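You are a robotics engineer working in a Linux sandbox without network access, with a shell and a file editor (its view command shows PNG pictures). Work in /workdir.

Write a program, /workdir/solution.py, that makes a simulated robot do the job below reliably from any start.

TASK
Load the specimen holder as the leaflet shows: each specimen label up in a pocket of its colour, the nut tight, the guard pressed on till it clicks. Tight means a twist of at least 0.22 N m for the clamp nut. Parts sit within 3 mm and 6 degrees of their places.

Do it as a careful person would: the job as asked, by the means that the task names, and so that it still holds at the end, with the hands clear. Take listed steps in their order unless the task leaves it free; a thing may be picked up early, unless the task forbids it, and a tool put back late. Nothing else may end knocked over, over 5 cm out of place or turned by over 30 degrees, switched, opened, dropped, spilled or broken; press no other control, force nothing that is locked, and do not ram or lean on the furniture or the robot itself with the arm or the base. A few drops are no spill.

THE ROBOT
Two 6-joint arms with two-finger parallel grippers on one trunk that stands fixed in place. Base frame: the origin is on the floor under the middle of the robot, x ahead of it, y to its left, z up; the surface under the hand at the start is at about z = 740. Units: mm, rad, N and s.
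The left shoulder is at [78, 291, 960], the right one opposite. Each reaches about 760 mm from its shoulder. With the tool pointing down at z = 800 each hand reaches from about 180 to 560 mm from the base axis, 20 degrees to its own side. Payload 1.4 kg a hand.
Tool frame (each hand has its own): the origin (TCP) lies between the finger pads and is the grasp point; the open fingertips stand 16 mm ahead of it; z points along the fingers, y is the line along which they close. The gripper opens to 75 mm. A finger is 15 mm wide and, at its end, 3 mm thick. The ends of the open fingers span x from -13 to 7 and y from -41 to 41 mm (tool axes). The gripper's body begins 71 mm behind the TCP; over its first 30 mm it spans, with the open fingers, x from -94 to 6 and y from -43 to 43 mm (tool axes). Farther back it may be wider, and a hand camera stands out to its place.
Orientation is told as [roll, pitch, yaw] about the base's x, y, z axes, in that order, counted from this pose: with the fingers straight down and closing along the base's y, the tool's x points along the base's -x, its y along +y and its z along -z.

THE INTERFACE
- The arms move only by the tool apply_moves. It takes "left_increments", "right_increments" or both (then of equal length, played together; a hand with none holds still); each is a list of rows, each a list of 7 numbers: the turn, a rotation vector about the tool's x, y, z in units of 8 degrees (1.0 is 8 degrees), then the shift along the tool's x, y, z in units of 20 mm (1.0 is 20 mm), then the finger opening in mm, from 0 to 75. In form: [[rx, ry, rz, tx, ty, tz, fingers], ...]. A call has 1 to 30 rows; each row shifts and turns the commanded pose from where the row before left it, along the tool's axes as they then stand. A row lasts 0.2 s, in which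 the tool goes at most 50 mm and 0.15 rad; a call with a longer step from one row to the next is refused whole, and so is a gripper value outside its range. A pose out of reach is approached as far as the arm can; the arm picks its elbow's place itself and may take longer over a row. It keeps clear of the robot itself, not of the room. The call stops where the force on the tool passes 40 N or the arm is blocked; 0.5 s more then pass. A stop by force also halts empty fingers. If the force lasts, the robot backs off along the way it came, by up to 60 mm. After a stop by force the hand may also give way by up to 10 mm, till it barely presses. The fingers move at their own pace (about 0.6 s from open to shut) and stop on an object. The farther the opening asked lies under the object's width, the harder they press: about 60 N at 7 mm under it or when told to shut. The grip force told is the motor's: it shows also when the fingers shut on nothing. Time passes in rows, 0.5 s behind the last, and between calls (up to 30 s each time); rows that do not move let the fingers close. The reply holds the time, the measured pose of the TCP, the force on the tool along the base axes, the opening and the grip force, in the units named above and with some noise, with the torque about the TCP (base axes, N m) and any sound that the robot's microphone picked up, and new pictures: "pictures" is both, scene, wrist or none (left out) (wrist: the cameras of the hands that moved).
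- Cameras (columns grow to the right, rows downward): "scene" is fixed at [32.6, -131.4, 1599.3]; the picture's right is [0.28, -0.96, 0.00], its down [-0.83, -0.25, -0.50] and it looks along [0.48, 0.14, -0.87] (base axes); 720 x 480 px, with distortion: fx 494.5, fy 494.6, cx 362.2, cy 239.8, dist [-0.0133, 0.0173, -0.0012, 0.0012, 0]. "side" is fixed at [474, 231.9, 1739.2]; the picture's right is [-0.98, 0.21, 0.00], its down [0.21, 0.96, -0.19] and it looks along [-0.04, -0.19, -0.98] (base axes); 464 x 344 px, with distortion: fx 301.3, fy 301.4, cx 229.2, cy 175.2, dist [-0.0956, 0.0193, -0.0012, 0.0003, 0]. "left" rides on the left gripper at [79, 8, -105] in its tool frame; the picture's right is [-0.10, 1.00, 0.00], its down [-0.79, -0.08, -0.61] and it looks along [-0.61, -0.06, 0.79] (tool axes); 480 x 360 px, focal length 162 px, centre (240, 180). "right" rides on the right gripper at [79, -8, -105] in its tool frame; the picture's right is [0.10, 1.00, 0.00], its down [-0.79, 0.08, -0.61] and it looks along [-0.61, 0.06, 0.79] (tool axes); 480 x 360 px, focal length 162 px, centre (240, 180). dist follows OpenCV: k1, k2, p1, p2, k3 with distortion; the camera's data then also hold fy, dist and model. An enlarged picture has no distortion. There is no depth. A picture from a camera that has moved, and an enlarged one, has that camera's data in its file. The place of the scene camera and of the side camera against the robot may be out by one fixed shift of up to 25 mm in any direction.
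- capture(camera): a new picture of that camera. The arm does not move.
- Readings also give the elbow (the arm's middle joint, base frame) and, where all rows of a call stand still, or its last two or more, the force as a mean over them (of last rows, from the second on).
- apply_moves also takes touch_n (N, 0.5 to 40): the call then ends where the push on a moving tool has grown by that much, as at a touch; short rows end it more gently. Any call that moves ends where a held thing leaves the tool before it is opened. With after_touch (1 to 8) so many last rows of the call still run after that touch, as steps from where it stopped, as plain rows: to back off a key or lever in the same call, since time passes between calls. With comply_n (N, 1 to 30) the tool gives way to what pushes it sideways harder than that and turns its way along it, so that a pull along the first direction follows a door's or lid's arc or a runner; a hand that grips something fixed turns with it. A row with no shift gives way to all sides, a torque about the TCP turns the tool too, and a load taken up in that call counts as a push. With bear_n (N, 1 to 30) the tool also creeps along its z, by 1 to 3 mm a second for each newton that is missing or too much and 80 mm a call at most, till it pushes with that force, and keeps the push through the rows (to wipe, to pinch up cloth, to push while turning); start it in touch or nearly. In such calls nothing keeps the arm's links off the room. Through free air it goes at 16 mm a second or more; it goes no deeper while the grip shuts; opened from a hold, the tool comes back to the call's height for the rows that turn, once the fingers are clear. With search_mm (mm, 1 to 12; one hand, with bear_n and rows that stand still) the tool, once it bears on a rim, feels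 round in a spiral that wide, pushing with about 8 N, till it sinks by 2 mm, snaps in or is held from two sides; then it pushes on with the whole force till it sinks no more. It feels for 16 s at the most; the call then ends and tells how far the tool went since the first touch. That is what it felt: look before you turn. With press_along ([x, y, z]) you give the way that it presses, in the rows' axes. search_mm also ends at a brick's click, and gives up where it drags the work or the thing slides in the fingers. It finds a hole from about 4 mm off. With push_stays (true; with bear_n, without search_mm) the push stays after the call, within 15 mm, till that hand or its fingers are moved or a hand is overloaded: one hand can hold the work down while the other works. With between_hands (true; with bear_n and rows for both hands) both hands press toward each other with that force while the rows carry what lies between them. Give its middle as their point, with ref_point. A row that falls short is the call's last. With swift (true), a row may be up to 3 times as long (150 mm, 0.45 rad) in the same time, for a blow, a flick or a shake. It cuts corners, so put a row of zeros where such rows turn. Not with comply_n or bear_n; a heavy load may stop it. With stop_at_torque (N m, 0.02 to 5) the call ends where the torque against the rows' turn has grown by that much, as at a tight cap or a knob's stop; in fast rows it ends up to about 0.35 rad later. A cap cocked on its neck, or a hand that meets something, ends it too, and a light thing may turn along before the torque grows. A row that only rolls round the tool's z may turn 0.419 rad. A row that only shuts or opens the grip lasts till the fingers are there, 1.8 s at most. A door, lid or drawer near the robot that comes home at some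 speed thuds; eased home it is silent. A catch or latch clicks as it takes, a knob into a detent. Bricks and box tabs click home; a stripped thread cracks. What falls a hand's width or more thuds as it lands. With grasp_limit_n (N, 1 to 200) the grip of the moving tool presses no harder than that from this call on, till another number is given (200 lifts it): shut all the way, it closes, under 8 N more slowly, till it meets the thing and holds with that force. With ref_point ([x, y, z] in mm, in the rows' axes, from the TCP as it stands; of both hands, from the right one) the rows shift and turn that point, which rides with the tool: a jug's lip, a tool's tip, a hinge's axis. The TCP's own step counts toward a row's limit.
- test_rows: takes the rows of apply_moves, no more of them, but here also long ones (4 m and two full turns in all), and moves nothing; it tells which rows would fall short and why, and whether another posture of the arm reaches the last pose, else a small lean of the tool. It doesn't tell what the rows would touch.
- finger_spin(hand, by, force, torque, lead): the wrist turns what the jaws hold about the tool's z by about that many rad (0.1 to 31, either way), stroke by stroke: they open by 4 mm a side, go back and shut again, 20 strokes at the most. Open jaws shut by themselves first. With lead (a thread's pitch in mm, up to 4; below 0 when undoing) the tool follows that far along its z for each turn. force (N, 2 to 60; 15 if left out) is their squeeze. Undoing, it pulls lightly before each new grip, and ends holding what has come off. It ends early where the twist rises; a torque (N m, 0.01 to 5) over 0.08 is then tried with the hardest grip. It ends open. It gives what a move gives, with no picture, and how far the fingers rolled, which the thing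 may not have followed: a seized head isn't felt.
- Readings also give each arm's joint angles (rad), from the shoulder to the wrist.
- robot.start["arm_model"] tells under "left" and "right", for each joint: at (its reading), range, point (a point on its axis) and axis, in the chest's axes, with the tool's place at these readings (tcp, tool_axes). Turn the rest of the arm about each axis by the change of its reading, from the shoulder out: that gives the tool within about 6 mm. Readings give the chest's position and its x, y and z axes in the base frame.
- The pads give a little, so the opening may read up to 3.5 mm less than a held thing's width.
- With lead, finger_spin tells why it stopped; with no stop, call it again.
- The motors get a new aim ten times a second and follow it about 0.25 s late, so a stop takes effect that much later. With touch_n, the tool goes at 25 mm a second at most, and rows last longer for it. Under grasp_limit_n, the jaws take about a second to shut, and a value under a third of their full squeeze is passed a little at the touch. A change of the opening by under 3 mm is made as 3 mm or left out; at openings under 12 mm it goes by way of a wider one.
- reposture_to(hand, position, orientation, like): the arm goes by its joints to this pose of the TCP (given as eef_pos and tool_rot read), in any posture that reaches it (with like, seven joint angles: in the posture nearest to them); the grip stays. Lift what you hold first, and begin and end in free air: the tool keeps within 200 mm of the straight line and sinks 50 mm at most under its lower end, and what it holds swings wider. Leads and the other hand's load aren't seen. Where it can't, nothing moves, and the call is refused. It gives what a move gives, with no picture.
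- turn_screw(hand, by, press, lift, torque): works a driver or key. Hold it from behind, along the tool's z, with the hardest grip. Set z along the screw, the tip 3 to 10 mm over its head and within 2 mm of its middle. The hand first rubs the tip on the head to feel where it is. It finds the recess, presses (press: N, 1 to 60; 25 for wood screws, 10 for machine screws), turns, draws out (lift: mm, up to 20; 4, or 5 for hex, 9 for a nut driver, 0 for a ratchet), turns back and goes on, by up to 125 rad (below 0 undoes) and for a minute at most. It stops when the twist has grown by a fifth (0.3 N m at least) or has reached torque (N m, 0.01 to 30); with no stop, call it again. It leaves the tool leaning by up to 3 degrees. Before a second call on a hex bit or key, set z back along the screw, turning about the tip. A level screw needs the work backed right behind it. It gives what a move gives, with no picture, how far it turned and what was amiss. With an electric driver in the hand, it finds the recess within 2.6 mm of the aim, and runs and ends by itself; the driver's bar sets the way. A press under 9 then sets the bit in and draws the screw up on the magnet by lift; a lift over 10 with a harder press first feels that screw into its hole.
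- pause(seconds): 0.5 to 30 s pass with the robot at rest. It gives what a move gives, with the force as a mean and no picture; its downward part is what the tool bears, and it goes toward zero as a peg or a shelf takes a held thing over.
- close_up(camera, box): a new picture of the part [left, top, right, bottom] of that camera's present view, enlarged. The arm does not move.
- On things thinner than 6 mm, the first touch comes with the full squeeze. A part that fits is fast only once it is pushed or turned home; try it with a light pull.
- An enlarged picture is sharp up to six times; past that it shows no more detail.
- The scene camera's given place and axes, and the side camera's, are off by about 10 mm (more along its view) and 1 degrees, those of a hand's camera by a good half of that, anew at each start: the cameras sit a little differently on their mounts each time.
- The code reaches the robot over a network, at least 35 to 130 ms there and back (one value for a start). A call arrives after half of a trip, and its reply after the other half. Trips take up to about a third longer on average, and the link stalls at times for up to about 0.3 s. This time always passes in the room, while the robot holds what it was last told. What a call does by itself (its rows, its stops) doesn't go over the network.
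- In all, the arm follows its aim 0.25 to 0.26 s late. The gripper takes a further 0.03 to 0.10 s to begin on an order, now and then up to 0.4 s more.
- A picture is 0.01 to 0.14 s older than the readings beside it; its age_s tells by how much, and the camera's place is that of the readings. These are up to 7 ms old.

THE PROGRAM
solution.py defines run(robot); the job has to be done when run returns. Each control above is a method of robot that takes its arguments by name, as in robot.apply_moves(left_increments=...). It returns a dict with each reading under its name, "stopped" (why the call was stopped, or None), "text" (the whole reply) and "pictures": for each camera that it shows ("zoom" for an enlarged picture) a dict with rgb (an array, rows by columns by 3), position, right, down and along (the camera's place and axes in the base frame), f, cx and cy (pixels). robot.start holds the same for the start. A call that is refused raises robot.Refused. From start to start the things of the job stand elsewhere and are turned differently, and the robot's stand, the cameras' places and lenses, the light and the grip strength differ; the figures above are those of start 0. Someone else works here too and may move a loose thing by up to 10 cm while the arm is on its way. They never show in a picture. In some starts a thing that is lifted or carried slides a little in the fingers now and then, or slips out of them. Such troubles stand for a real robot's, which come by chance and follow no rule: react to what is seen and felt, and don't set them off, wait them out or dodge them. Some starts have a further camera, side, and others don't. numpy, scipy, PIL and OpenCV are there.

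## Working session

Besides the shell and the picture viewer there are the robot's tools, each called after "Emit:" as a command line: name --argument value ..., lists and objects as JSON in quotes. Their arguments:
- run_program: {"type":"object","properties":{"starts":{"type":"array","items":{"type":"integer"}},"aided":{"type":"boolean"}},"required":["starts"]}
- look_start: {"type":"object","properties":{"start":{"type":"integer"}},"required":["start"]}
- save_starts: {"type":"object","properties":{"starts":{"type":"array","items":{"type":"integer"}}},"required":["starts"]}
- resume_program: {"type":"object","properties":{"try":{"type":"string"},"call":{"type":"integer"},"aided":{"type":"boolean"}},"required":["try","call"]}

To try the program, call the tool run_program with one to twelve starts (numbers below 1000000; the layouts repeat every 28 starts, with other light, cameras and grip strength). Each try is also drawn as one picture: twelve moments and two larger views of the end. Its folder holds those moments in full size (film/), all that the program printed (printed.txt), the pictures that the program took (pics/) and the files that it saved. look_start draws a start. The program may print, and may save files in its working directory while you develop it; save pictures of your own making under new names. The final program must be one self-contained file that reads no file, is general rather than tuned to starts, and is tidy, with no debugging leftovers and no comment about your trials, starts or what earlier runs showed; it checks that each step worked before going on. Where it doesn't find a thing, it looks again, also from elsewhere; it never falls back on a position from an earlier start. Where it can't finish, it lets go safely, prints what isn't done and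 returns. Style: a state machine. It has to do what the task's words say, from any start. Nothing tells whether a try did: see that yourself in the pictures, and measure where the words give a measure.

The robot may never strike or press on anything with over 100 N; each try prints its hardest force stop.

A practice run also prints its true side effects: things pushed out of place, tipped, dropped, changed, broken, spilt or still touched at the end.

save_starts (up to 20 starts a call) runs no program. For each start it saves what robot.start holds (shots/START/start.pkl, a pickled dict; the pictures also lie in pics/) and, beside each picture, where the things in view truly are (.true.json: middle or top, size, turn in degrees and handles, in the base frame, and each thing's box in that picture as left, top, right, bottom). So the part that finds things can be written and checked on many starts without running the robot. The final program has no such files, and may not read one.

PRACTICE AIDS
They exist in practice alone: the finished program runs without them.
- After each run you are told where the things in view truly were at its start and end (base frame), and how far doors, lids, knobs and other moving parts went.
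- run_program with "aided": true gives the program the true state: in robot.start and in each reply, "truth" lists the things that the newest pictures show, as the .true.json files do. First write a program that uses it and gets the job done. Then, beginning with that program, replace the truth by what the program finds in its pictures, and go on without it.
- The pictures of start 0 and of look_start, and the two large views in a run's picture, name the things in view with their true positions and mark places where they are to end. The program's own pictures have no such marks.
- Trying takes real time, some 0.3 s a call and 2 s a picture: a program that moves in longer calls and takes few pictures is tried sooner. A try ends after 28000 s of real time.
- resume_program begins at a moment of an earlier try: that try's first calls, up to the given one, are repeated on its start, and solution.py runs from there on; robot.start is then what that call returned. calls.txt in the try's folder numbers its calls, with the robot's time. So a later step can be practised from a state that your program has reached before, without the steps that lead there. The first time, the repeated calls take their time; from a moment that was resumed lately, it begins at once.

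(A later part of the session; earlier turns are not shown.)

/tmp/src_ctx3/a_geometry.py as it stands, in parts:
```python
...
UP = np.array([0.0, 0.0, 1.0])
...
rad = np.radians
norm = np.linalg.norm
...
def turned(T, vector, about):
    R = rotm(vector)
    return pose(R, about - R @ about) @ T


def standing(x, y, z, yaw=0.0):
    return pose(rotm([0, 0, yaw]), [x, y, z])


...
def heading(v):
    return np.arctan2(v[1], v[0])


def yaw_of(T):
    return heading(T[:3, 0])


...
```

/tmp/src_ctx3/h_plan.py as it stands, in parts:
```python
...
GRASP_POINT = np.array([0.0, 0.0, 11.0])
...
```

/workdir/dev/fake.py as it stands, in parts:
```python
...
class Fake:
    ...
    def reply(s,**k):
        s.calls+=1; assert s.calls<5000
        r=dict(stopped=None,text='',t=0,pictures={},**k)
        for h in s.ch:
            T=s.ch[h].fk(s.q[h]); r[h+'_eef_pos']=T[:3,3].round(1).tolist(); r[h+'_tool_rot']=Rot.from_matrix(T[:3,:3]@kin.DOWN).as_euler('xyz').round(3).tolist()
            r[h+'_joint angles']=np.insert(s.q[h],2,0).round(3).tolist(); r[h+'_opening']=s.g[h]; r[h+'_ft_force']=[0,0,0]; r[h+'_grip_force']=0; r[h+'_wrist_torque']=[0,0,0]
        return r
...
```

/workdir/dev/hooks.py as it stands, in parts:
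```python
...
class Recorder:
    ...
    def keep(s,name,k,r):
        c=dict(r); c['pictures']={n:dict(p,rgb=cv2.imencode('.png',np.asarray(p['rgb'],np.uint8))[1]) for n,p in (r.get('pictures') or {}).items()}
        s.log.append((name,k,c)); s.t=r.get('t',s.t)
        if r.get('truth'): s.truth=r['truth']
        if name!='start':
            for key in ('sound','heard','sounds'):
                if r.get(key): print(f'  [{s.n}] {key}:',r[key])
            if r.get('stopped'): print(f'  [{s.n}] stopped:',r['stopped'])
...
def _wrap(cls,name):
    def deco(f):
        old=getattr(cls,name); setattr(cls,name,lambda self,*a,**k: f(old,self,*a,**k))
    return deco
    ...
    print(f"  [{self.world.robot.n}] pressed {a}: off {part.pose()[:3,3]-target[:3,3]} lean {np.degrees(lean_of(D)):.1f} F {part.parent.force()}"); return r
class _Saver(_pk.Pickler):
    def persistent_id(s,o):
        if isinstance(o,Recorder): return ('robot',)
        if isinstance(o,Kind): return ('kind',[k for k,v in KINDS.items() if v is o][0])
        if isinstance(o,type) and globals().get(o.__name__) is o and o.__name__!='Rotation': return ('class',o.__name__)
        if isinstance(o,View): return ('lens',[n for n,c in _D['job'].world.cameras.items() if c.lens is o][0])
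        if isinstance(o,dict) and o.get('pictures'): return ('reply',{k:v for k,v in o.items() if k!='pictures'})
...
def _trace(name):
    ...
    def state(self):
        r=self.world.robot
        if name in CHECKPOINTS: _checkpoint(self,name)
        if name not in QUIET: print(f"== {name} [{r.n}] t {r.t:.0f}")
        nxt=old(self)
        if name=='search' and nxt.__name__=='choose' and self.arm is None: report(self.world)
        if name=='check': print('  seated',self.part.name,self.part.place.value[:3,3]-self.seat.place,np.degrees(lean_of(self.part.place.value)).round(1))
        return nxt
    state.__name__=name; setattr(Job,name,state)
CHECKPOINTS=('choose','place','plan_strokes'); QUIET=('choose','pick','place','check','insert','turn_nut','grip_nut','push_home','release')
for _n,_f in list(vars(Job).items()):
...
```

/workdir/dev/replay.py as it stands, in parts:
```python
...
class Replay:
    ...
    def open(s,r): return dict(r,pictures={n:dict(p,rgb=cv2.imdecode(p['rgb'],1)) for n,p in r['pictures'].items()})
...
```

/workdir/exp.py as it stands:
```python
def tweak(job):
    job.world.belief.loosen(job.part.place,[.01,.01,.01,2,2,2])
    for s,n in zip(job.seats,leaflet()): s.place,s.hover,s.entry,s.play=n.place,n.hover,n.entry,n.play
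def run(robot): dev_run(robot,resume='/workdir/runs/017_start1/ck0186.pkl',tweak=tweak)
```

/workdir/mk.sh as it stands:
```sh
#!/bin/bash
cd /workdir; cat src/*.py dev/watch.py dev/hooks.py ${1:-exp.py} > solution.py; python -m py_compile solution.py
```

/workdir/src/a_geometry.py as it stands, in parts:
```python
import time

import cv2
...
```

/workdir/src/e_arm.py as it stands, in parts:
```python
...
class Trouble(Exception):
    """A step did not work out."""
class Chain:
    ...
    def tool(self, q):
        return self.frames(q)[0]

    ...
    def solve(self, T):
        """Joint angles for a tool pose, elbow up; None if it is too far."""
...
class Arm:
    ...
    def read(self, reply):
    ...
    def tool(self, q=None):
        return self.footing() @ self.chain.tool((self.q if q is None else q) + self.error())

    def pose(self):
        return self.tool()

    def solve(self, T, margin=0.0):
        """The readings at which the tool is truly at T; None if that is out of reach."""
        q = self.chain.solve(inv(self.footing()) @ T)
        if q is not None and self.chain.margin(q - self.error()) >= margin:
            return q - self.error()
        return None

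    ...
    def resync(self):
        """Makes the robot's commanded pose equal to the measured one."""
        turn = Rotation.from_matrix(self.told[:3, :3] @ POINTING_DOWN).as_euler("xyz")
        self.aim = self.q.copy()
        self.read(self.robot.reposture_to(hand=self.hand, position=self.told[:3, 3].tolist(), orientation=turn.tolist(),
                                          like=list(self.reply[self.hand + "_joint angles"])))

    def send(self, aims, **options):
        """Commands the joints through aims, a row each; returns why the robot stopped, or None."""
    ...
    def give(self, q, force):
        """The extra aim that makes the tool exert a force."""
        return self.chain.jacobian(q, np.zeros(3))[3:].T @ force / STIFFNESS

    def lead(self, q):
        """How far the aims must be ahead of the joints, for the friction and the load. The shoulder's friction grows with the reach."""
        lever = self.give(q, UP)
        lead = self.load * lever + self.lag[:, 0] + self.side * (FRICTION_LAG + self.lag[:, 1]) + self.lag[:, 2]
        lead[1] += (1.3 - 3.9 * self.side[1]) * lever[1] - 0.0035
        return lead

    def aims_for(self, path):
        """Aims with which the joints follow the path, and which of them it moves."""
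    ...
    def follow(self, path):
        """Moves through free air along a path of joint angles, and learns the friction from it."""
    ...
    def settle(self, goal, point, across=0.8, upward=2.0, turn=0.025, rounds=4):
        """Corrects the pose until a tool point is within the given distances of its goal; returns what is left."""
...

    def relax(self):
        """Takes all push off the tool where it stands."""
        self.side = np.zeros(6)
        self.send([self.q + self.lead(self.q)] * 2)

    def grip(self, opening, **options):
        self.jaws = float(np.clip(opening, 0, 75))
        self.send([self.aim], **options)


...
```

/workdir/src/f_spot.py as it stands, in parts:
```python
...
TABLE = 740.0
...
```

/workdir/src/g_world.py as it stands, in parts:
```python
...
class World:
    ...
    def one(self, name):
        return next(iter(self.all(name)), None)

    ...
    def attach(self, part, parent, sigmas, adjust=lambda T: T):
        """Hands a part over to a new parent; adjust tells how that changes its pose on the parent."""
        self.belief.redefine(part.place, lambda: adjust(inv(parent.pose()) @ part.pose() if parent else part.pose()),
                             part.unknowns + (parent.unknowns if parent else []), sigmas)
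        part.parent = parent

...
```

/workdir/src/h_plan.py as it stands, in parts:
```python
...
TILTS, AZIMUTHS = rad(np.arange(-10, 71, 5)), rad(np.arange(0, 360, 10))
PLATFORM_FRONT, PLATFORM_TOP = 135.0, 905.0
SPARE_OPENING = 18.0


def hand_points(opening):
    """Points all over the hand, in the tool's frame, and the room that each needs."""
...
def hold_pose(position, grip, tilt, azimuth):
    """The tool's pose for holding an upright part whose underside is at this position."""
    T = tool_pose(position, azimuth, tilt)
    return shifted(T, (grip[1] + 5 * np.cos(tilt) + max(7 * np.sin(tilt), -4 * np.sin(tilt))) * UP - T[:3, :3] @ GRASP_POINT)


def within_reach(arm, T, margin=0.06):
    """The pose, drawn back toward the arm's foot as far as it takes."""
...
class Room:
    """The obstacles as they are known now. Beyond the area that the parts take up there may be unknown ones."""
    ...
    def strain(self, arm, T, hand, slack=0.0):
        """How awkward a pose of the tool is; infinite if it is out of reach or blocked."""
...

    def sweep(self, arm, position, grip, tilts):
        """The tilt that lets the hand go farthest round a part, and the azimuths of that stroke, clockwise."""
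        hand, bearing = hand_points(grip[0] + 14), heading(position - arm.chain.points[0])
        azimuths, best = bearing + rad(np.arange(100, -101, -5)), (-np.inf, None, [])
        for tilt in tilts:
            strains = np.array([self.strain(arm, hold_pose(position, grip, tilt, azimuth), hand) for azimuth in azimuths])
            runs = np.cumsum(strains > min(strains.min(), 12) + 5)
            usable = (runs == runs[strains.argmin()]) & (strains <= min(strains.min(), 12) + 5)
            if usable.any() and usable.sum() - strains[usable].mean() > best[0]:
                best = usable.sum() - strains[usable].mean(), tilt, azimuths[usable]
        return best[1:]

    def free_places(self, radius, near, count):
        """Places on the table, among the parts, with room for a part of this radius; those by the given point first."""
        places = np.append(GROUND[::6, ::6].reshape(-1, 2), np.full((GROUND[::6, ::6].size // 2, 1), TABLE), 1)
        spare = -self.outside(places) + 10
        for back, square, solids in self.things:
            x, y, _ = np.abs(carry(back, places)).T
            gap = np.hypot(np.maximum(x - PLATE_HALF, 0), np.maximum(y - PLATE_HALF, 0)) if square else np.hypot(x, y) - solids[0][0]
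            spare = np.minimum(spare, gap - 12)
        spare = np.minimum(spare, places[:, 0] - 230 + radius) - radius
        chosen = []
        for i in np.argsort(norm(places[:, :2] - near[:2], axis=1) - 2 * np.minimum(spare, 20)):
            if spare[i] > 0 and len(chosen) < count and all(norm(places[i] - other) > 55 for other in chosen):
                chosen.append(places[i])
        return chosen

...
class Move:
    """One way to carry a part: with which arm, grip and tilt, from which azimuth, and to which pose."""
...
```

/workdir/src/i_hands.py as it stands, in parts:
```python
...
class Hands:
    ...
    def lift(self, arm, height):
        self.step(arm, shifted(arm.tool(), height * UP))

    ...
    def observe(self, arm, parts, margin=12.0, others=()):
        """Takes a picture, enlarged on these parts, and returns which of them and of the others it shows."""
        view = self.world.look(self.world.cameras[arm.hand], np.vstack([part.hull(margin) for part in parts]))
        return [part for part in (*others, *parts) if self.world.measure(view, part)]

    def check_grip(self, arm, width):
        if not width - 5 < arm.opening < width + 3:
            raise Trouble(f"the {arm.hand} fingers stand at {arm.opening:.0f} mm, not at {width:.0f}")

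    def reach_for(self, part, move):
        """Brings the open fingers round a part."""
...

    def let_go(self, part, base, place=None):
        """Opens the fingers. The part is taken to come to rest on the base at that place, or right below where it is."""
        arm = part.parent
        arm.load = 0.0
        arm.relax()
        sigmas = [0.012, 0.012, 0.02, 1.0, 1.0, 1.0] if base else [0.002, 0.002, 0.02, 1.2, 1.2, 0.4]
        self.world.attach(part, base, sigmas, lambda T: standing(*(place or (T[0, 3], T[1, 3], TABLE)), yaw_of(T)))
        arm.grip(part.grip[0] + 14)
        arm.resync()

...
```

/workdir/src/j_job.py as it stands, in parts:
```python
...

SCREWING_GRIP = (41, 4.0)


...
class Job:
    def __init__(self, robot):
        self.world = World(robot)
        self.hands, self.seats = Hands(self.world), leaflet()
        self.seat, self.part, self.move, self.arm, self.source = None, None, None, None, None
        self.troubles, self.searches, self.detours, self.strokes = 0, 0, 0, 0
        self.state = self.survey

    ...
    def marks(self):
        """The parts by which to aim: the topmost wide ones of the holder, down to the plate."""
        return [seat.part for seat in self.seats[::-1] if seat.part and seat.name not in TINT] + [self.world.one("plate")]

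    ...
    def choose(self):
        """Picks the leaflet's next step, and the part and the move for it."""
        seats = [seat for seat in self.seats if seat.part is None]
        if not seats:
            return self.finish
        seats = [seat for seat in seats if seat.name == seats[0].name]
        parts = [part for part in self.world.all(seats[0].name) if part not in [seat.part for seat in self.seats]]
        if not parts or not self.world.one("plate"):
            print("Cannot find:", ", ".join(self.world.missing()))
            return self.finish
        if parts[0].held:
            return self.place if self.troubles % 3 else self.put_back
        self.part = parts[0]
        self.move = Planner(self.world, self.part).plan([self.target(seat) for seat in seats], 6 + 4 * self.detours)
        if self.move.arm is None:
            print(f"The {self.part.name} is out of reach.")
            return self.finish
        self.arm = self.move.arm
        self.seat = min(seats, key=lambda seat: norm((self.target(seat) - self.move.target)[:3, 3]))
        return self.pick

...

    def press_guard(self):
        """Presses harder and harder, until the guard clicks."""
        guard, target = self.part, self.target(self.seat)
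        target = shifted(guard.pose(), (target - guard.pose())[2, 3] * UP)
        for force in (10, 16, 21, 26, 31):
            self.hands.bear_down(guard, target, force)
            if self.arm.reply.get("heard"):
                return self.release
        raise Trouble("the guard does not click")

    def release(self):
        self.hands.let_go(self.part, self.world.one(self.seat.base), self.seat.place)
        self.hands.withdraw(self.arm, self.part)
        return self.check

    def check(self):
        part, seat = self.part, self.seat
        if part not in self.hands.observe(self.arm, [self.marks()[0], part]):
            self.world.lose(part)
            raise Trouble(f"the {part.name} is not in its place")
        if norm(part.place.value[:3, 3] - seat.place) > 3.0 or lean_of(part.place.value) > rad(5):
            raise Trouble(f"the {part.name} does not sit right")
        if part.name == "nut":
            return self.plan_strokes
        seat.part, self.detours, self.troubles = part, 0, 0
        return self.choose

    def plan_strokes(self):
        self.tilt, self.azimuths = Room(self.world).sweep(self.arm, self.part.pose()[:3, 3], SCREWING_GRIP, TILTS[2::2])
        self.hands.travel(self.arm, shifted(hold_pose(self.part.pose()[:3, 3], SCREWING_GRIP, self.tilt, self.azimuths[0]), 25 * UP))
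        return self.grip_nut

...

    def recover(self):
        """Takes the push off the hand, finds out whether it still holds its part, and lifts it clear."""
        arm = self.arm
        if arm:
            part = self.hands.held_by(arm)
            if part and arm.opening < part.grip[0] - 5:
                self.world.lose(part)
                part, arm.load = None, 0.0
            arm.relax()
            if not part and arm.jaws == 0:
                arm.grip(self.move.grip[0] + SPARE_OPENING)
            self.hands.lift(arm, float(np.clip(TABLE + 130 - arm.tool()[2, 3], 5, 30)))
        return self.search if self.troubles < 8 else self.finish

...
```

Emit:
resume_program --try "017_start1" --call 186

```text
start 1: the program ran to its end; ended at 782 s after 194 calls; force stops 0; side effects: none; picture: runs/023_start1/film.png
truly, at the start (base frame, mm): loading plate middle [460.0, 435.0, 753.0], turned -91.0 degrees; holder disc middle [471.0, 747.0, 774.0], turned 125.0 degrees; black specimen middle [413.0, 226.0, 752.0], turned 28.0 degrees; green specimen middle [596.0, 399.0, 752.0], turned 168.0 degrees; red specimen middle [540.0, 286.0, 752.0], turned 108.0 degrees; black specimen middle [266.0, 380.0, 752.0], turned -161.0 degrees; green specimen middle [398.0, 98.0, 752.0], turned -92.0 degrees; red specimen middle [268.0, 259.0, 752.0], turned 60.0 degrees; pressure plate middle [268.0, 573.0, 749.0], turned 59.0 degrees; clamp nut middle [340.0, 132.0, 747.0], turned 93.0 degrees; thread guard middle [510.0, 563.0, 750.0], turned -37.0 degrees; red plug middle [260.0, 47.0, 747.0], turned 90.0 degrees; black plug middle [364.0, 27.0, 747.0], turned 90.0 degrees; yellow plug middle [312.0, -73.0, 747.0], turned 90.0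 degrees; blue plug middle [416.0, -3.0, 747.0], turned 90.0 degrees; rectifier middle [575.0, -35.0, 791.0], turned -90.0 degrees
truly, at the end (base frame, mm): loading plate middle [460.0, 435.0, 753.0], turned -91.0 degrees; holder disc middle [460.0, 435.0, 791.0], turned 88.0 degrees; black specimen middle [461.0, 486.0, 772.0], turned 94.0 degrees; red specimen middle [416.0, 412.0, 772.0], turned 157.0 degrees; black specimen middle [459.0, 385.0, 772.0], turned 147.0 degrees; green specimen middle [502.0, 409.0, 772.0], turned -74.0 degrees; pressure plate middle [459.0, 435.0, 793.0], turned 27.0 degrees; clamp nut middle [460.0, 435.0, 810.0], turned 96.0 degrees; thread guard middle [460.0, 435.0, 829.0], turned -47.0 degrees; yellow plug middle [312.0, -73.0, 747.0], turned 90.0 degrees; red plug middle [260.0, 47.0, 747.0], turned 90.0 degrees; hull cell middle [555.0, -240.0, 811.0], turned -90.0 degrees; ammeter middle [550.0, -420.0, 804.0], turned -90.0 degrees; black plug middle [364.0, 27.0, 747.0], turned 90.0 degrees; blue plug middle [416.0, -3.0, 747.0], turned 90.0 degrees
The holder is loaded.
calls 380 t 782 cpu 10
```

```bash
cd /workdir && grep -v "pressure plate: sup\| plate: sup\|disc: sup" runs/023_start1/log.txt | cut -c1-150
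```

```text
  [188] nut(held): sup 0.96 n 68 chi 0 moved [0.7 0.2 0.5]
  [190] nut(held): sup 0.93 n 68 chi 0 moved [0. 0. 0.]
  [192] settle [0.  1.7 0.3] 0.4deg -> [-0.5 -0.3 -1.1] 0.5deg in 2
  [193] pressed (): off [1.  0.3 2.5] lean 0.4 F [-0.5 -0.2  0.9]
  [194] pressed (4.0,): off [-1.3  0.8 -0.8] lean 0.4 F [-3.5 -1.6  4.8]
  [199] nut: sup 0.99 n 81 chi 1 moved [-0.2  0.5  0.6]
  seated nut [-0.1  0.4  0.4] 0.1
== plan_strokes [199] t 381
  [201] nut: sup 0.99 n 83 chi 11 moved [ 1.5 -2.7 -1. ]
  [202] settle [-0.9  1.   0.6] 0.5deg
  X z0 53.2 asked 200 got 199.4 M 0.06 J6 0.20 open 40.6 F [-5.  -1.9  1.3] 
  [211] nut: sup 0.96 n 76 chi 1 moved [-0.6  0.2  0.6]
  [212] settle [ 3.1 -2.8  3.4] 0.9deg -> [ 1.1  0.2 -1.3] 0.6deg in 1
  X z0 52.8 asked 200 got 199.3 M 0.11 J6 0.14 open 40.6 F [ 6.1  2.  -0.5] 
  [221] nut: sup 0.95 n 77 chi 0 moved [-0.3  0.1  0.1]
  [222] settle [ 4.3 -1.9  2.7] 0.8deg -> [-1.  -1.1 -0.7] 0.9deg in 1
  X z0 52.2 asked 200 got 199.1 M 0.12 J6 0.21 open 41.0 F [-6.6 -1.6  0.8] 
  [231] nut: sup 0.87 n 76 chi 0 moved [-0.5 -0.3  0.1]
  [232] settle [ 4.7 -2.5  2.3] 1.0deg -> [-1.  -0.2  0.2] 0.8deg in 1
  X z0 51.6 asked 200 got 199.5 M 0.09 J6 0.14 open 39.6 F [-5.4 -2.1  0.8] 
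  [241] nut: sup 0.95 n 77 chi 0 moved [-0.6 -0.4 -0.2]
  [242] settle [ 4.6 -3.1  3.9] 1.0deg -> [ 0.2 -0.4 -0.1] 0.7deg in 1
  X z0 50.9 asked 200 got 199.1 M 0.12 J6 0.18 open 41.3 F [ 7.1  2.9 -0.5] 
  [251] nut: sup 0.88 n 77 chi 0 moved [-0.3 -0.5 -0.3]
  [252] settle [ 4.2 -1.7  2. ] 0.7deg -> [0.6 0.4 1.8] 0.8deg in 1
  X z0 50.2 asked 200 got 199.6 M 0.1 J6 0.13 open 39.6 F [-5.9 -1.6  0.5] 
  [261] nut: sup 0.84 n 77 chi 0 moved [-0.   0.2  0.5]
  [262] settle [ 4.2 -3.2  1.4] 1.0deg -> [-0.4 -0.1  1.3] 0.9deg in 1
  X z0 49.6 asked 200 got 199.5 M 0.08 J6 0.14 open 41.0 F [-7.5 -2.5  0.8] 
  [271] nut: sup 0.84 n 77 chi 0 moved [-0.4 -0.4 -0.2]
  [272] settle [ 2.9 -2.7  2.4] 0.7deg -> [ 0.7  0.1 -1.2] 0.5deg in 1
  X z0 48.9 asked 200 got 199.5 M 0.07 J6 0.17 open 39.6 F [4.  2.2 0.6] 
  [281] nut: sup 0.92 n 77 chi 0 moved [-0.4  0.1  0. ]
  [282] settle [ 2.5 -2.7  2.5] 0.7deg -> [0.8 0.7 0.5] 0.6deg in 1
  X z0 48.2 asked 200 got 199.3 M 0.08 J6 0.18 open 41.0 F [-5.9 -1.7  1.6] 
  [291] nut: sup 0.94 n 77 chi 0 moved [-0.   0.1 -0. ]
  [292] settle [ 1.1 -2.   2.1] 0.6deg -> [ 0.6  0.7 -0.6] 0.4deg in 1
  X z0 47.5 asked 10 got 9.6 M 0.11 J6 0.15 open 39.6 F [ 3.2 -0.2  1.2] 
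  X z0 47.5 asked 20 got 19.2 M 0.11 J6 0.22 open 39.6 F [2.6 0.1 0.9] 
  X z0 47.5 asked 30 got 29.3 M 0.08 J6 0.19 open 39.6 F [ 2.  -0.2  1. ] 
  X z0 47.5 asked 40 got 39.4 M 0.07 J6 0.17 open 39.6 F [ 5.3  0.8 -0.6] 
  X z0 47.5 asked 50 got 49.4 M 0.06 J6 0.16 open 39.6 F [3.9 0.7 0. ] 
  X z0 47.5 asked 60 got 59.4 M 0.08 J6 0.17 open 39.6 F [ 4.8  0.8 -0.5] 
  X z0 47.5 asked 70 got 69.5 M 0.1 J6 0.13 open 39.6 F [6.8 0.8 0.6] 
  X z0 47.5 asked 80 got 79.5 M 0.07 J6 0.13 open 39.6 F [6.8 1.3 0.6] 
  X z0 47.5 asked 90 got 89.2 M 0.11 J6 0.20 open 39.6 F [-0.8 -1.5  3.7] 
  X z0 47.5 asked 100 got 99.1 M 0.14 J6 0.24 open 39.6 F [5.9 1.2 1. ] 
  X z0 47.5 asked 110 got 109.4 M 0.11 J6 0.17 open 39.6 F [7.3 1.1 1.5] 
  X z0 47.5 asked 120 got 119.2 M 0.1 J6 0.20 open 39.6 F [5.4 0.6 2.9] 
  X z0 47.5 asked 130 got 129.2 M 0.12 J6 0.18 open 39.6 F [-7.3 -4.1  2.3] 
  X z0 47.5 asked 140 got 139.4 M 0.12 J6 0.15 open 39.6 F [5.2 0.4 0.8] 
  X z0 47.5 asked 150 got 149.4 M 0.08 J6 0.14 open 39.6 F [6.2 1.3 2.2] 
  X z0 47.5 asked 160 got 159.5 M 0.1 J6 0.14 open 39.6 F [-5.5 -3.   2.5] 
  X z0 47.5 asked 170 got 169.4 M 0.1 J6 0.14 open 39.6 F [-7.5 -3.6  3.4] 
  X z0 47.5 asked 180 got 179.3 M 0.11 J6 0.18 open 39.6 F [5.8 1.6 1. ] 
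  X z0 47.5 asked 190 got 189.6 M 0.08 J6 0.12 open 39.6 F [ 4.1  0.4 -0.1] 
  X z0 47.5 asked 200 got 199.6 M 0.08 J6 0.13 open 39.6 F [-3.3 -1.8 -4.9] 
  [319] nut: sup 0.83 n 78 chi 0 moved [-0.2 -0.2 -0.2]
  [320] settle [ 1.6 -2.3  1.6] 0.4deg -> [-0.1  0.7  0.1] 0.3deg in 1
  X z0 46.8 asked 10 got 9.6 M 0.13 J6 0.18 open 41.0 F [-5.  -2.9  1.4] 
  X z0 46.8 asked 20 got 19.6 M 0.08 J6 0.17 open 41.0 F [-7.3 -3.5  2.9] 
  X z0 46.8 asked 30 got 29.6 M 0.11 J6 0.17 open 41.0 F [ 6.9  1.6 -0. ] 
  X z0 46.8 asked 40 got 39.3 M 0.11 J6 0.18 open 41.0 F [ 1.6 -0.6  4.1] 
  X z0 46.8 asked 50 got 49.0 M 0.1 J6 0.23 open 41.0 F [8.2 2.  2. ] 
  X z0 46.8 asked 60 got 59.4 M 0.11 J6 0.17 open 41.0 F [-4.6 -2.7  1.8] 
  X z0 46.8 asked 70 got 69.2 M 0.08 J6 0.19 open 41.0 F [-3.5 -2.4  2.2] 
  X z0 46.8 asked 80 got 79.2 M 0.09 J6 0.20 open 41.0 F [-5.  -2.5  2.4] 
  X z0 46.8 asked 90 got 89.1 M 0.1 J6 0.21 open 41.0 F [-4.9 -2.9  4.1] 
  X z0 46.8 asked 100 got 99.3 M 0.1 J6 0.19 open 41.0 F [ 5.3  1.2 -0.1] 
  X z0 46.8 asked 110 got 109.3 M 0.08 J6 0.18 open 41.0 F [4.6 0.7 0.7] 
  X z0 46.8 asked 120 got 119.3 M 0.1 J6 0.19 open 41.0 F [4.1 0.9 0.9] 
  X z0 46.8 asked 130 got 129.3 M 0.1 J6 0.19 open 41.0 F [5.5 1.5 0.8] 
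  X z0 46.8 asked 140 got 138.8 M 0.08 J6 0.28 open 41.0 F [5.9 2.  2.6] 
  X z0 46.8 asked 150 got 148.9 M 0.08 J6 0.26 open 41.0 F [-2.9 -1.5 -0.2] 
  X z0 46.8 asked 160 got 159.1 M 0.12 J6 0.22 open 41.0 F [-1.  -1.1 -2.4] 
  X z0 46.8 asked 170 got 168.7 M 0.21 J6 0.27 open 41.0 F [4.9 0.9 0.5] 
  X z0 46.8 asked 180 got 178.1 M 0.29 J6 0.37 open 41.0 F [4.3 0.5 0.1] 
  X z0 46.8 asked 190 got 187.7 M 0.36 J6 0.44 open 41.0 F [5.2 0.8 0.3] 
  X z0 46.8 asked 200 got 196.9 M 0.49 J6 0.59 open 41.0 F [ 4.9  1.1 -0.6] 
  [347] nut: sup 0.81 n 78 chi 0 moved [ 0.  -0.1  0.1]
  [348] settle [ 4.4 -2.   3.3] 0.9deg -> [-0.7  0.7  0.1] 0.7deg in 1
  X z0 46.2 asked 10 got 6.8 M 0.66 J6 0.67 open 39.6 F [7.9 0.3 1.9] 
  X z0 46.2 asked 20 got 15.4 M 0.88 J6 0.92 open 39.6 F [-1.6 -2.2  4.1] 
  X z0 46.2 asked 30 got 23.8 M 1.1 J6 1.18 open 39.6 F [-0.6 -1.8  5.4] 
  [357] nut: sup 0.99 n 75 chi 0 moved [-0.1  0.2 -0. ]
PICK guard [517.2 563.9] left grip (24, 6) tilt 15 az 30 cost 1.0 final True t 734
  [359] guard: sup 0.94 n 50 chi 0 moved [ 0.3 -0.2 -0.1]
  [361] guard: sup 0.96 n 50 chi 0 moved [-0.  -0.   0.1]
  [361] settle [-0.2  1.3  0.8] 0.4deg
  [362] settle [-0.3  0.5  0.1] 0.3deg
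  [365] nut: sup 0.93 n 68 chi 0 moved [ 0.1 -0.1  0.2]
  [365] guard(held): sup 0.92 n 36 chi 0 moved [-0.2 -0.1 -0.1]
  [367] nut: sup 0.87 n 54 chi 1 moved [-0.  -0.2  0. ]
  [367] guard(held): sup 0.89 n 36 chi 0 moved [-0. -0.  0.]
  [370] settle [-1.4 -1.6  1.4] 0.3deg -> [-0.3  0.4 -0.7] 0.5deg in 3
  [371] pressed (): off [-1.6  0.3  6.8] lean 0.3 F [-1.4 -0.8  6.1]
  [372] pressed (): off [0.8 0.  2.2] lean 0.4 F [0.2 0.4 4.1]
== press_guard [372] t 767
  [373] pressed (10,): off [-0.6 -0.2  0.3] lean 0.2 F [-0.8  0.3 13.5]
  [374] heard: snap
  [374] pressed (16,): off [-2.5 -0.6 -5.8] lean 1.3 F [-3.6 -0.9 26.1]
  [379] nut: sup 0.96 n 49 chi 1 moved [0.4 0.4 0.6]
  [379] guard: sup 0.86 n 50 chi 2 moved [0.7 0.2 1. ]
  seated guard [0.7 0.3 0.8] 0.1
== finish [379] t 777
The holder is loaded.
```

```bash
cd /workdir && python - <<'E'
p='src/e_arm.py'; s=open(p).read()
a=s.index("    def relax("); b=s.index("    def grip(")
s=s[:a]+'''    def press(self, force):
        """Makes the tool press down with this force, or with none, from where it stands."""
        self.side = np.zeros(6)
        aim = self.q + self.lead(self.q) + self.give(self.q, -force * UP)
        self.send([self.aim + share * (aim - self.aim) for share in ((0.35, 0.7, 1, 1, 1) if force else (1, 1))])

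'''+s[b:]
open(p,'w').write(s)

p='src/i_hands.py'; s=open(p).read()
s=s.replace("arm.relax()","arm.press(0)")
open(p,'w').write(s)

p='src/j_job.py'; s=open(p).read()
s=s.replace("arm.relax()","arm.press(0)")
a=s.index("    def press_guard("); b=s.index("    def release(")
s=s[:a]+'''    def press_guard(self):
        """Presses harder and harder, until the guard clicks."""
        for force in (10, 16, 21, 26, 31):
            self.arm.press(force)
            if self.arm.reply.get("heard"):
                return self.release
            self.hands.check_grip(self.arm, self.part.grip[0])
        raise Trouble("the guard does not click")

'''+s[b:]
s=s.replace('''        if part.name == "nut":
            return self.plan_strokes
''','')
a=s.index("    def plan_strokes("); b=s.index("    def recover(")
s=s[:a]+'''    def reach_nut(self):
        """Chooses the arm and the stroke with which to screw the nut down, and takes the open fingers there."""
        self.part = nut = self.world.one("nut")
        room, place = Room(self.world), nut.pose()[:3, 3]
        self.stroke = max((room.stroke(arm, place, SCREWING_GRIP) for arm in self.world.arms.values()), key=lambda s: s.worth)
        if not len(self.stroke.azimuths):
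            raise Trouble("the nut cannot be turned where it is")
        self.arm = self.stroke.arm
        self.hands.reach_for(nut, Move(0.0, self.arm, SCREWING_GRIP, self.stroke.tilt, self.stroke.azimuths[0]))
        return self.turn_nut

    def turn_nut(self):
        """Turns the nut through one stroke. Near its seat it goes a little at a time and reads the twist."""
        nut, arm, azimuths = self.part, self.arm, self.stroke.azimuths
        arm.grip(0)
        self.hands.check_grip(arm, SCREWING_GRIP[0])
        start, centre = arm.tool(), nut.pose()[:3, 3]
        path = [arm.solve(within_reach(arm, turned(start, (x - azimuths[0]) * UP, centre), 0.0), -1.0) for x in azimuths]
        near = nut.place.value[2, 3] - PITCH * np.ptp(azimuths) / (2 * np.pi) < NUT_SEAT + 1.0
        for piece in np.array_split(path, len(path) // 2 if near else 1):
            aims = [aim + arm.give(q, -2 * UP) for aim, q in zip(arm.aims_for(piece)[0], piece)]
            stopped = arm.send(aims + aims[-1:] * 2, stop_at_torque=2 * TWIST)
            twist = arm.reply[arm.hand + "_wrist_torque"][2]
            self.hands.check_grip(arm, SCREWING_GRIP[0])
            resists = bool(stopped) or twist > np.median(self.twists) + TWIST
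            if resists:
                break
            self.twists.append(twist)
        angle = np.pi - (heading(arm.tool()[:3, 1]) - heading(start[:3, 1]) + 2.0) % (2 * np.pi) + 2.0 - np.pi
        self.turns += abs(angle) / (2 * np.pi)
        height = max(nut.place.value[2, 3] - PITCH * abs(angle) / (2 * np.pi), NUT_SEAT)
        self.world.attach(nut, nut.parent, [0.005, 0.005, 0.02, 0.2, 0.2, 0.8], lambda T: standing(*T[:2, 3], height, yaw_of(T)))
        self.hands.open_fingers(arm, SCREWING_GRIP[0])
        return self.check_nut if resists else self.swing_back

    def swing_back(self):
        nut, arm, stroke = self.part, self.arm, self.stroke
        if self.turns > 14:
            print("The nut does not get tight.")
            return self.finish
        poses = [hold_pose(nut.pose()[:3, 3], SCREWING_GRIP, stroke.tilt, x) for x in stroke.azimuths[::-1]]
        arm.follow([arm.solve(within_reach(arm, T, 0.0), -1.0) for T in poses])
        if nut not in self.hands.observe(arm, [self.marks()[1], nut], 5.0):
            raise Trouble("the nut is not where it was")
        goal = hold_pose(nut.pose()[:3, 3], SCREWING_GRIP, stroke.tilt, stroke.azimuths[0])
        if norm(arm.settle(within_reach(arm, goal, 0.0), GRASP_POINT, across=1.5, upward=2.0, turn=0.035)) > 4.5:
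            raise Trouble("the fingers do not come round the nut")
        return self.turn_nut

    def check_nut(self):
        nut = self.part
        self.hands.withdraw(self.arm, nut)
        if nut not in self.hands.observe(self.arm, [self.marks()[1], nut]) or nut.place.value[2, 3] > NUT_SEAT + 1.2:
            raise Trouble("the nut resists, but it is not down on the pressure plate")
        self.tight, self.troubles = True, 0
        return self.choose

'''+s[b:]
s=s.replace("        angle = np.pi - (heading(arm.tool()[:3, 1]) - heading(start[:3, 1]) + 2.0) % (2 * np.pi) + 2.0 - np.pi\n        self.turns += abs(angle) / (2 * np.pi)\n        height = max(nut.place.value[2, 3] - PITCH * abs(angle) / (2 * np.pi), NUT_SEAT)\n",
"        turns = (heading(start[:3, 1]) - heading(arm.tool()[:3, 1]) + 0.5) % (2 * np.pi) / (2 * np.pi) - 0.5 / (2 * np.pi)\n        self.turns += max(turns, 0.05)\n        height = max(nut.place.value[2, 3] - PITCH * turns, NUT_SEAT)\n")
s=s.replace("SCREWING_GRIP = (41, 4.0)\n","SCREWING_GRIP, PITCH, NUT_SEAT = (41, 4.0), 1.25, 46.0\nTWIST = 0.4     # N m over what the wrist reads while the nut runs free; 0.22 is asked\n")
s=s.replace("        self.troubles, self.searches, self.detours, self.strokes = 0, 0, 0, 0\n","        self.troubles, self.searches, self.detours = 0, 0, 0\n        self.stroke, self.turns, self.twists, self.tight = None, 0.0, [0.15], False\n")
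s=s.replace('''        seats = [seat for seat in seats if seat.name == seats[0].name]
''','''        if seats[0].name == "guard" and not self.tight:
            return self.reach_nut
        seats = [seat for seat in seats if seat.name == seats[0].name]
''')
s=s.replace("arm.grip(self.move.grip[0] + SPARE_OPENING)","arm.grip(self.part.kind.grips[0][0] + SPARE_OPENING)")
open(p,'w').write(s)

p='src/i_hands.py'; s=open(p).read()
a=s.index("    def let_go(")
s=s[:a]+'''    def open_fingers(self, arm, width):
        arm.load = 0.0
        arm.press(0)
        arm.grip(width + 14)
        arm.resync()

    def let_go(self, part, base, place=None):
        """Opens the fingers. The part is taken to come to rest on the base at that place, or right below where it is."""
        arm = part.parent
        sigmas = [0.012, 0.012, 0.02, 1.0, 1.0, 1.0] if base else [0.002, 0.002, 0.02, 1.2, 1.2, 0.4]
        self.world.attach(part, base, sigmas, lambda T: standing(*(place or (T[0, 3], T[1, 3], TABLE)), yaw_of(T)))
        self.open_fingers(arm, part.grip[0])

    def withdraw(self, arm, part):
        self.lift(arm, part.kind.height - part.grip[1] + 20)


'''
open(p,'w').write(s)

p='src/h_plan.py'; s=open(p).read()
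a=s.index("    def sweep("); b=s.index("    def free_places(")
s=s[:a]+'''    def stroke(self, arm, position, grip):
        """The best way for this arm's hand to go round a part, clockwise."""
        hand, bearing = hand_points(grip[0] + 14), heading(position - arm.chain.points[0])
        azimuths, best = bearing + rad(np.arange(98, -99, -7)), Stroke(-np.inf, arm, 0.0, [])
        for tilt in TILTS[2:]:
            strains = np.array([self.strain(arm, hold_pose(position, grip, tilt, azimuth), hand) for azimuth in azimuths])
            awkward = strains > min(strains.min(), 20) + 5
            usable = (np.cumsum(awkward) == np.cumsum(awkward)[strains.argmin()]) & ~awkward
            if usable.sum() > 2 and usable.sum() - strains[usable].mean() > best.worth:
                best = Stroke(usable.sum() - strains[usable].mean(), arm, tilt, azimuths[usable])
        return best

'''+s[b:]
s=s.replace('''SPARE_OPENING = 18.0
''','''SPARE_OPENING = 18.0
Stroke = namedtuple("Stroke", "worth arm tilt azimuths")
''')
open(p,'w').write(s)
p='src/a_geometry.py'; s=open(p).read()
s=s.replace("import time\n","from collections import namedtuple\n")
open(p,'w').write(s)
p='dev/watch.py'; s=open(p).read()
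if 'import time' not in s: open(p,'w').write("import time\n"+s)
p='dev/hooks.py'; s=open(p).read()
s=s.replace("CHECKPOINTS=('choose','place','plan_strokes')","CHECKPOINTS=('choose','place')").replace("'grip_nut',","'swing_back',")
s=s.replace("""        if name=='check':""","""        if name=='turn_nut': print(f"  [{r.n}] stroke turns {self.turns:.2f} z {self.part.place.value[2,3]:.1f} twists {self.twists[_n0:]} last {r.lastM}")
        if name=='reach_nut': print(f"  stroke tilt {np.degrees(self.stroke.tilt):.0f} az {np.degrees(self.stroke.azimuths[[0,-1]])}")
        if name=='check':""").replace("        nxt=old(self)\n","        _n0=len(self.twists); nxt=old(self)\n")
s=s.replace("""        if r.get('truth'): s.truth=r['truth']
""","""        if r.get('truth'): s.truth=r['truth']
        if 'stop_at_torque' in k: s.lastM=r[[x for x in k if x.endswith('increments')][0][:-10]+'wrist_torque'][2]
""")
s=s.replace("""class _Saver""","""@_wrap(Arm,'press')
def _(old,self,force):
    z=self.tool()[2,3]; old(self,force)
    if force: print(f"  [{self.robot.n}] press {force}: dz {self.tool()[2,3]-z:.1f} F {self.force()}")
class _Saver""")
open(p,'w').write(s)
E
grep -n "time\." src/*.py | head -3
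echo 'def run(robot): dev_run(robot)' > exp.py; ./mk.sh; cat dev/layouts.py | head -30; python dev/layouts.py 2>&1 | tail -25
```

```text
exec(open('/workdir/dev/off.py').read())
NAME={'loading plate':'plate','holder disc':'disc','black specimen':'black','green specimen':'green','red specimen':'red','pressure plate':'pressure plate','clamp nut':'nut','thread guard':'guard'}
COL={'plate':(120,70,40),'disc':(150,150,150),'black':(0,0,0),'green':(0,160,0),'red':(0,0,220),'pressure plate':(200,200,200),'nut':(0,180,220),'guard':(160,0,160)}
ims=[]
for s in range(20):
    k=0.3; im=np.full((300,390,3),255,np.uint8)
    P=lambda x,y:(int((650-y)*k),int((950-x)*k))
    for t in truth(s):
        c=t['centre']; n=NAME.get(t['name'])
        if n=='plate' or n is None:
            R=rotm([0,0,rad(t['yaw'])])[:2,:2]; h=np.array(t['size'][:2])/2
            if t['tilt']>45: h=np.array([7,29])
            q=np.array([P(*(c[:2]+R@(h*[a,b]))) for a,b in((1,1),(1,-1),(-1,-1),(-1,1))]); cv2.polylines(im,[q],True,COL.get(n,(0,120,255)),1)
            if n: 
                for w in(-1,1): cv2.circle(im,P(*(c[:2]+R@[0,65*w])),2,(0,0,0),-1)
        else:
            cv2.circle(im,P(*c[:2]),int(KINDS[n].radius*k),COL[n],-1)
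            if n=='disc':
                R=rotm([0,0,rad(t['yaw'])])[:2,:2]
                for w in(-1,1): cv2.circle(im,P(*(c[:2]+R@[0,65*w])),2,(0,0,0),-1)
    for y in(-300,300):
        cv2.circle(im,P(60,y),4,(255,0,0),-1)
        for r in(485,650): cv2.circle(im,P(60,y),int(r*k),(255,200,200),1)
    cv2.putText(im,str(s),(5,20),0,0.6,(0,0,0)); cv2.rectangle(im,(0,0),(389,299),(0,0,0)); ims.append(im)
sheet(ims,cols=5)
```

Emit:
run_program --starts '[0,2,6,10]'

```text
start 0: the program ran to its end; ended at 226 s after 88 calls; force stops 0; side effects: sh disc is still touched; sh disc does not stay where it was left; picture: runs/024_start0/film.png
truly, at the start (base frame, mm): loading plate middle [573.0, -61.0, 753.0], turned -127.0 degrees; holder disc middle [743.0, 151.0, 774.0], turned -124.0 degrees; black specimen middle [368.0, -256.0, 752.0], turned -120.0 degrees; green specimen middle [529.0, -286.0, 752.0], turned 58.0 degrees; red specimen middle [504.0, 122.0, 752.0], turned 43.0 degrees; black specimen middle [342.0, -158.0, 752.0], turned 136.0 degrees; green specimen middle [261.0, -76.0, 752.0], turned 118.0 degrees; red specimen middle [378.0, 16.0, 752.0], turned -1.0 degrees; pressure plate middle [584.0, 265.0, 749.0], turned 107.0 degrees; clamp nut middle [395.0, -131.0, 747.0], turned 135.0 degrees; thread guard middle [431.0, 154.0, 750.0], turned -151.0 degrees; black plug middle [206.0, -238.0, 747.0], turned 45.0 degrees; red plug middle [146.0, -151.0, 747.0], turned 45.0 degrees; blue plug middle [221.0, -296.0, 747.0], turned 45.0 degrees; rectifier middle [311.0, -431.0, 791.0], turned -135.0 degrees
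truly, at the end (base frame, mm): loading plate middle [573.0, -61.0, 753.0], turned -127.0 degrees; holder disc middle [531.0, -31.0, 837.0], turned -125.0 degrees; black specimen middle [368.0, -256.0, 752.0], turned -120.0 degrees; green specimen middle [529.0, -286.0, 752.0], turned 58.0 degrees; red specimen middle [504.0, 122.0, 752.0], turned 43.0 degrees; black specimen middle [342.0, -158.0, 752.0], turned 136.0 degrees; green specimen middle [261.0, -76.0, 752.0], turned 118.0 degrees; red specimen middle [378.0, 16.0, 752.0], turned -1.0 degrees; pressure plate middle [584.0, 265.0, 749.0], turned 107.0 degrees; clamp nut middle [395.0, -131.0, 747.0], turned 135.0 degrees; thread guard middle [431.0, 154.0, 750.0], turned -151.0 degrees; rectifier middle [311.0, -431.0, 791.0], turned -135.0 degrees; blue plug middle [221.0, -296.0, 747.0], turned 45.0 degrees; black plug middle [206.0, -238.0, 747.0], turned 45.0 degrees; leaflet middle [802.0, -177.0, 873.0], turned -127.0 degrees; hull cell middle [152.0, -562.0, 811.0], turned -135.0 degrees
Trouble: the disc is not where it was
Trouble: the disc is not where it was
Trouble: the disc is not where it was
Trouble: the disc does not go in
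Trouble: the left arm was stopped: stopped in row 7 (left hand): the arm was blocked; the commanded pose is now the measured one
Trouble: the left arm was stopped: stopped in row 8 (left hand): the arm was blocked; the commanded pose is now the measured one
Trouble: the left arm was stopped: stopped in row 9 (left hand): the arm was blocked; the commanded pose is now the measured one
Trouble: the left arm was stopped: stopped in row 8 (left hand): the arm was blocked; the commanded pose is now the measured one
Trouble: the left arm was stopped: stopped in row 9 (left hand): the arm was blocked; the commanded pose is now the measured one
Trouble: the left arm was stopped: stopped in row 8 (left hand): the arm was blocked; the commanded pose is now the measured one
Trouble: the left arm was stopped: stopped in row 8 (left hand): the arm was blocked; the commanded pose is now the measured one
Trouble: the left arm was stopped: stopped in row 8 (left hand): the arm was blocked; the commanded pose is now the measured one
Not done: disc, black, black, green, green, red, red, pressure plate, nut, guard
calls 88 t 226 cpu 39

start 2: the program ran to its end; ended at 801 s after 403 calls; force stops 0; side effects: none; picture: runs/024_start2/film.png
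truly, at the start (base frame, mm): loading plate middle [505.0, 70.0, 753.0], turned -90.0 degrees; holder disc middle [573.0, 286.0, 774.0], turned 4.0 degrees; black specimen middle [478.0, -125.0, 752.0], turned -124.0 degrees; green specimen middle [649.0, 151.0, 752.0], turned 168.0 degrees; red specimen middle [467.0, -273.0, 752.0], turned 89.0 degrees; black specimen middle [580.0, -180.0, 752.0], turned 42.0 degrees; green specimen middle [376.0, 25.0, 752.0], turned 98.0 degrees; red specimen middle [645.0, 54.0, 752.0], turned -100.0 degrees; pressure plate middle [400.0, 270.0, 749.0], turned -90.0 degrees; clamp nut middle [305.0, 12.0, 747.0], turned -13.0 degrees; thread guard middle [306.0, -192.0, 750.0], turned -91.0 degrees; red plug middle [310.0, -303.0, 747.0], turned 90.0 degrees; black plug middle [414.0, -323.0, 747.0], turned 90.0 degrees; blue plug middle [466.0, -353.0, 747.0], turned 90.0 degrees; yellow plug middle [362.0, -423.0, 747.0], turned 90.0 degrees; rectifier middle [625.0, -385.0, 791.0], turned -90.0 degrees
truly, at the end (base frame, mm): loading plate middle [505.0, 70.0, 753.0], turned -90.0 degrees; holder disc middle [505.0, 70.0, 791.0], turned -91.0 degrees; black specimen middle [505.0, 119.0, 772.0], turned -134.0 degrees; green specimen middle [549.0, 45.0, 772.0], turned 147.0 degrees; red specimen middle [462.0, 45.0, 772.0], turned -142.0 degrees; black specimen middle [505.0, 19.0, 772.0], turned 131.0 degrees; green specimen middle [463.0, 96.0, 772.0], turned 109.0 degrees; pressure plate middle [505.0, 69.0, 793.0], turned -130.0 degrees; clamp nut middle [505.0, 70.0, 810.0], turned -56.0 degrees; thread guard middle [505.0, 70.0, 829.0], turned -1.0 degrees; red plug middle [310.0, -303.0, 747.0], turned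 90.0 degrees; black plug middle [414.0, -323.0, 747.0], turned 90.0 degrees; yellow plug middle [362.0, -423.0, 747.0], turned 90.0 degrees; blue plug middle [466.0, -353.0, 747.0], turned 90.0 degrees; rectifier middle [625.0, -385.0, 791.0], turned -90.0 degrees
Trouble: the left arm was stopped: stopped in row 8 (left hand): the held thing left the tool; the commanded pose is now the measured one
The holder is loaded.
calls 403 t 801 cpu 58

start 6: the program ran to its end; ended at 686 s after 307 calls; force stops 0; side effects: none; picture: runs/024_start6/film.png
truly, at the start (base frame, mm): loading plate middle [513.0, -131.0, 753.0], turned -135.0 degrees; holder disc middle [690.0, -38.0, 774.0], turned 53.0 degrees; black specimen middle [426.0, -21.0, 752.0], turned -96.0 degrees; green specimen middle [545.0, -283.0, 752.0], turned 83.0 degrees; red specimen middle [424.0, -460.0, 752.0], turned 72.0 degrees; black specimen middle [338.0, -154.0, 752.0], turned -40.0 degrees; green specimen middle [348.0, -268.0, 752.0], turned 116.0 degrees; red specimen middle [359.0, -347.0, 752.0], turned -26.0 degrees; pressure plate middle [545.0, 118.0, 749.0], turned 21.0 degrees; clamp nut middle [199.0, -119.0, 747.0], turned -137.0 degrees; thread guard middle [289.0, -40.0, 750.0], turned -31.0 degrees; black plug middle [170.0, -344.0, 747.0], turned 45.0 degrees; blue plug middle [186.0, -402.0, 747.0], turned 45.0 degrees; rectifier middle [276.0, -537.0, 791.0], turned -135.0 degrees; leaflet middle [729.0, -329.0, 873.0], turned -131.0 degrees
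truly, at the end (base frame, mm): loading plate middle [513.0, -131.0, 753.0], turned -135.0 degrees; holder disc middle [513.0, -131.0, 791.0], turned 45.0 degrees; green specimen middle [500.0, -83.0, 772.0], turned -162.0 degrees; red specimen middle [466.0, -118.0, 772.0], turned -174.0 degrees; black specimen middle [478.0, -166.0, 772.0], turned -22.0 degrees; green specimen middle [526.0, -179.0, 772.0], turned 68.0 degrees; pressure plate middle [514.0, -132.0, 793.0], turned 6.0 degrees; clamp nut middle [199.0, -119.0, 747.0], turned -137.0 degrees; thread guard middle [289.0, -40.0, 750.0], turned -31.0 degrees; black plug middle [170.0, -344.0, 747.0], turned 45.0 degrees; red plug middle [111.0, -257.0, 747.0], turned 45.0 degrees; blue plug middle [186.0, -402.0, 747.0], turned 45.0 degrees; rectifier middle [276.0, -537.0, 791.0], turned -135.0 degrees
Trouble: the nut is not where it was
Trouble: the nut is not where it was
Trouble: the nut is not where it was
Trouble: the nut is not where it was
Trouble: the nut is not where it was
Trouble: the hand cannot get down to the nut
Trouble: the nut is not where it was
Trouble: row 4 steps farther than a row can; nothing moved
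Not done: nut, guard
calls 307 t 686 cpu 110

start 10: the program ran to its end; ended at 237 s after 86 calls; force stops 0; side effects: none; picture: runs/024_start10/film.png
truly, at the start (base frame, mm): loading plate middle [567.0, -139.0, 753.0], turned 46.0 degrees; holder disc middle [734.0, 43.0, 774.0], turned 84.0 degrees; black specimen middle [361.0, -164.0, 752.0], turned 171.0 degrees; green specimen middle [486.0, -283.0, 752.0], turned -91.0 degrees; red specimen middle [264.0, -73.0, 752.0], turned -53.0 degrees; black specimen middle [334.0, -251.0, 752.0], turned 129.0 degrees; green specimen middle [379.0, 48.0, 752.0], turned -136.0 degrees; red specimen middle [409.0, -437.0, 752.0], turned -71.0 degrees; pressure plate middle [592.0, 190.0, 749.0], turned 177.0 degrees; clamp nut middle [533.0, 22.0, 747.0], turned -126.0 degrees; thread guard middle [260.0, -288.0, 750.0], turned 16.0 degrees; black plug middle [170.0, -344.0, 747.0], turned 45.0 degrees; blue plug middle [186.0, -402.0, 747.0], turned 45.0 degrees; rectifier middle [276.0, -537.0, 791.0], turned -135.0 degrees; leaflet middle [760.0, -268.0, 873.0], turned -132.0 degrees
truly, at the end (base frame, mm): loading plate middle [567.0, -139.0, 753.0], turned 46.0 degrees; holder disc middle [397.0, -70.0, 774.0], turned 59.0 degrees; black specimen middle [361.0, -164.0, 752.0], turned 171.0 degrees; green specimen middle [486.0, -283.0, 752.0], turned -91.0 degrees; red specimen middle [264.0, -73.0, 752.0], turned -53.0 degrees; black specimen middle [334.0, -251.0, 752.0], turned 129.0 degrees; green specimen middle [379.0, 48.0, 752.0], turned -136.0 degrees; red specimen middle [409.0, -437.0, 752.0], turned -71.0 degrees; pressure plate middle [592.0, 190.0,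 749.0], turned 177.0 degrees; clamp nut middle [533.0, 22.0, 747.0], turned -126.0 degrees; thread guard middle [260.0, -288.0, 750.0], turned 16.0 degrees; black plug middle [170.0, -344.0, 747.0], turned 45.0 degrees; blue plug middle [186.0, -402.0, 747.0], turned 45.0 degrees; rectifier middle [276.0, -537.0, 791.0], turned -135.0 degrees; hull cell middle [117.0, -668.0, 811.0], turned -135.0 degrees
Trouble: the plate is not where it was
Trouble: the left arm was stopped: stopped in row 6 (left hand): the arm was blocked; the commanded pose is now the measured one
Trouble: the left arm was stopped: stopped in row 9 (left hand): the arm was blocked; the commanded pose is now the measured one
Trouble: the left arm was stopped: stopped in row 8 (left hand): the arm was blocked; the commanded pose is now the measured one
Trouble: the left arm was stopped: stopped in row 8 (left hand): the arm was blocked; the commanded pose is now the measured one
Trouble: the disc does not go in
Trouble: the left arm was stopped: stopped in row 8 (left hand): the arm was blocked; the commanded pose is now the measured one
Trouble: the left arm was stopped: stopped in row 8 (left hand): the arm was blocked; the commanded pose is now the measured one
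Not done: disc, black, black, green, green, red, red, pressure plate, nut, guard
calls 86 t 237 cpu 34
```

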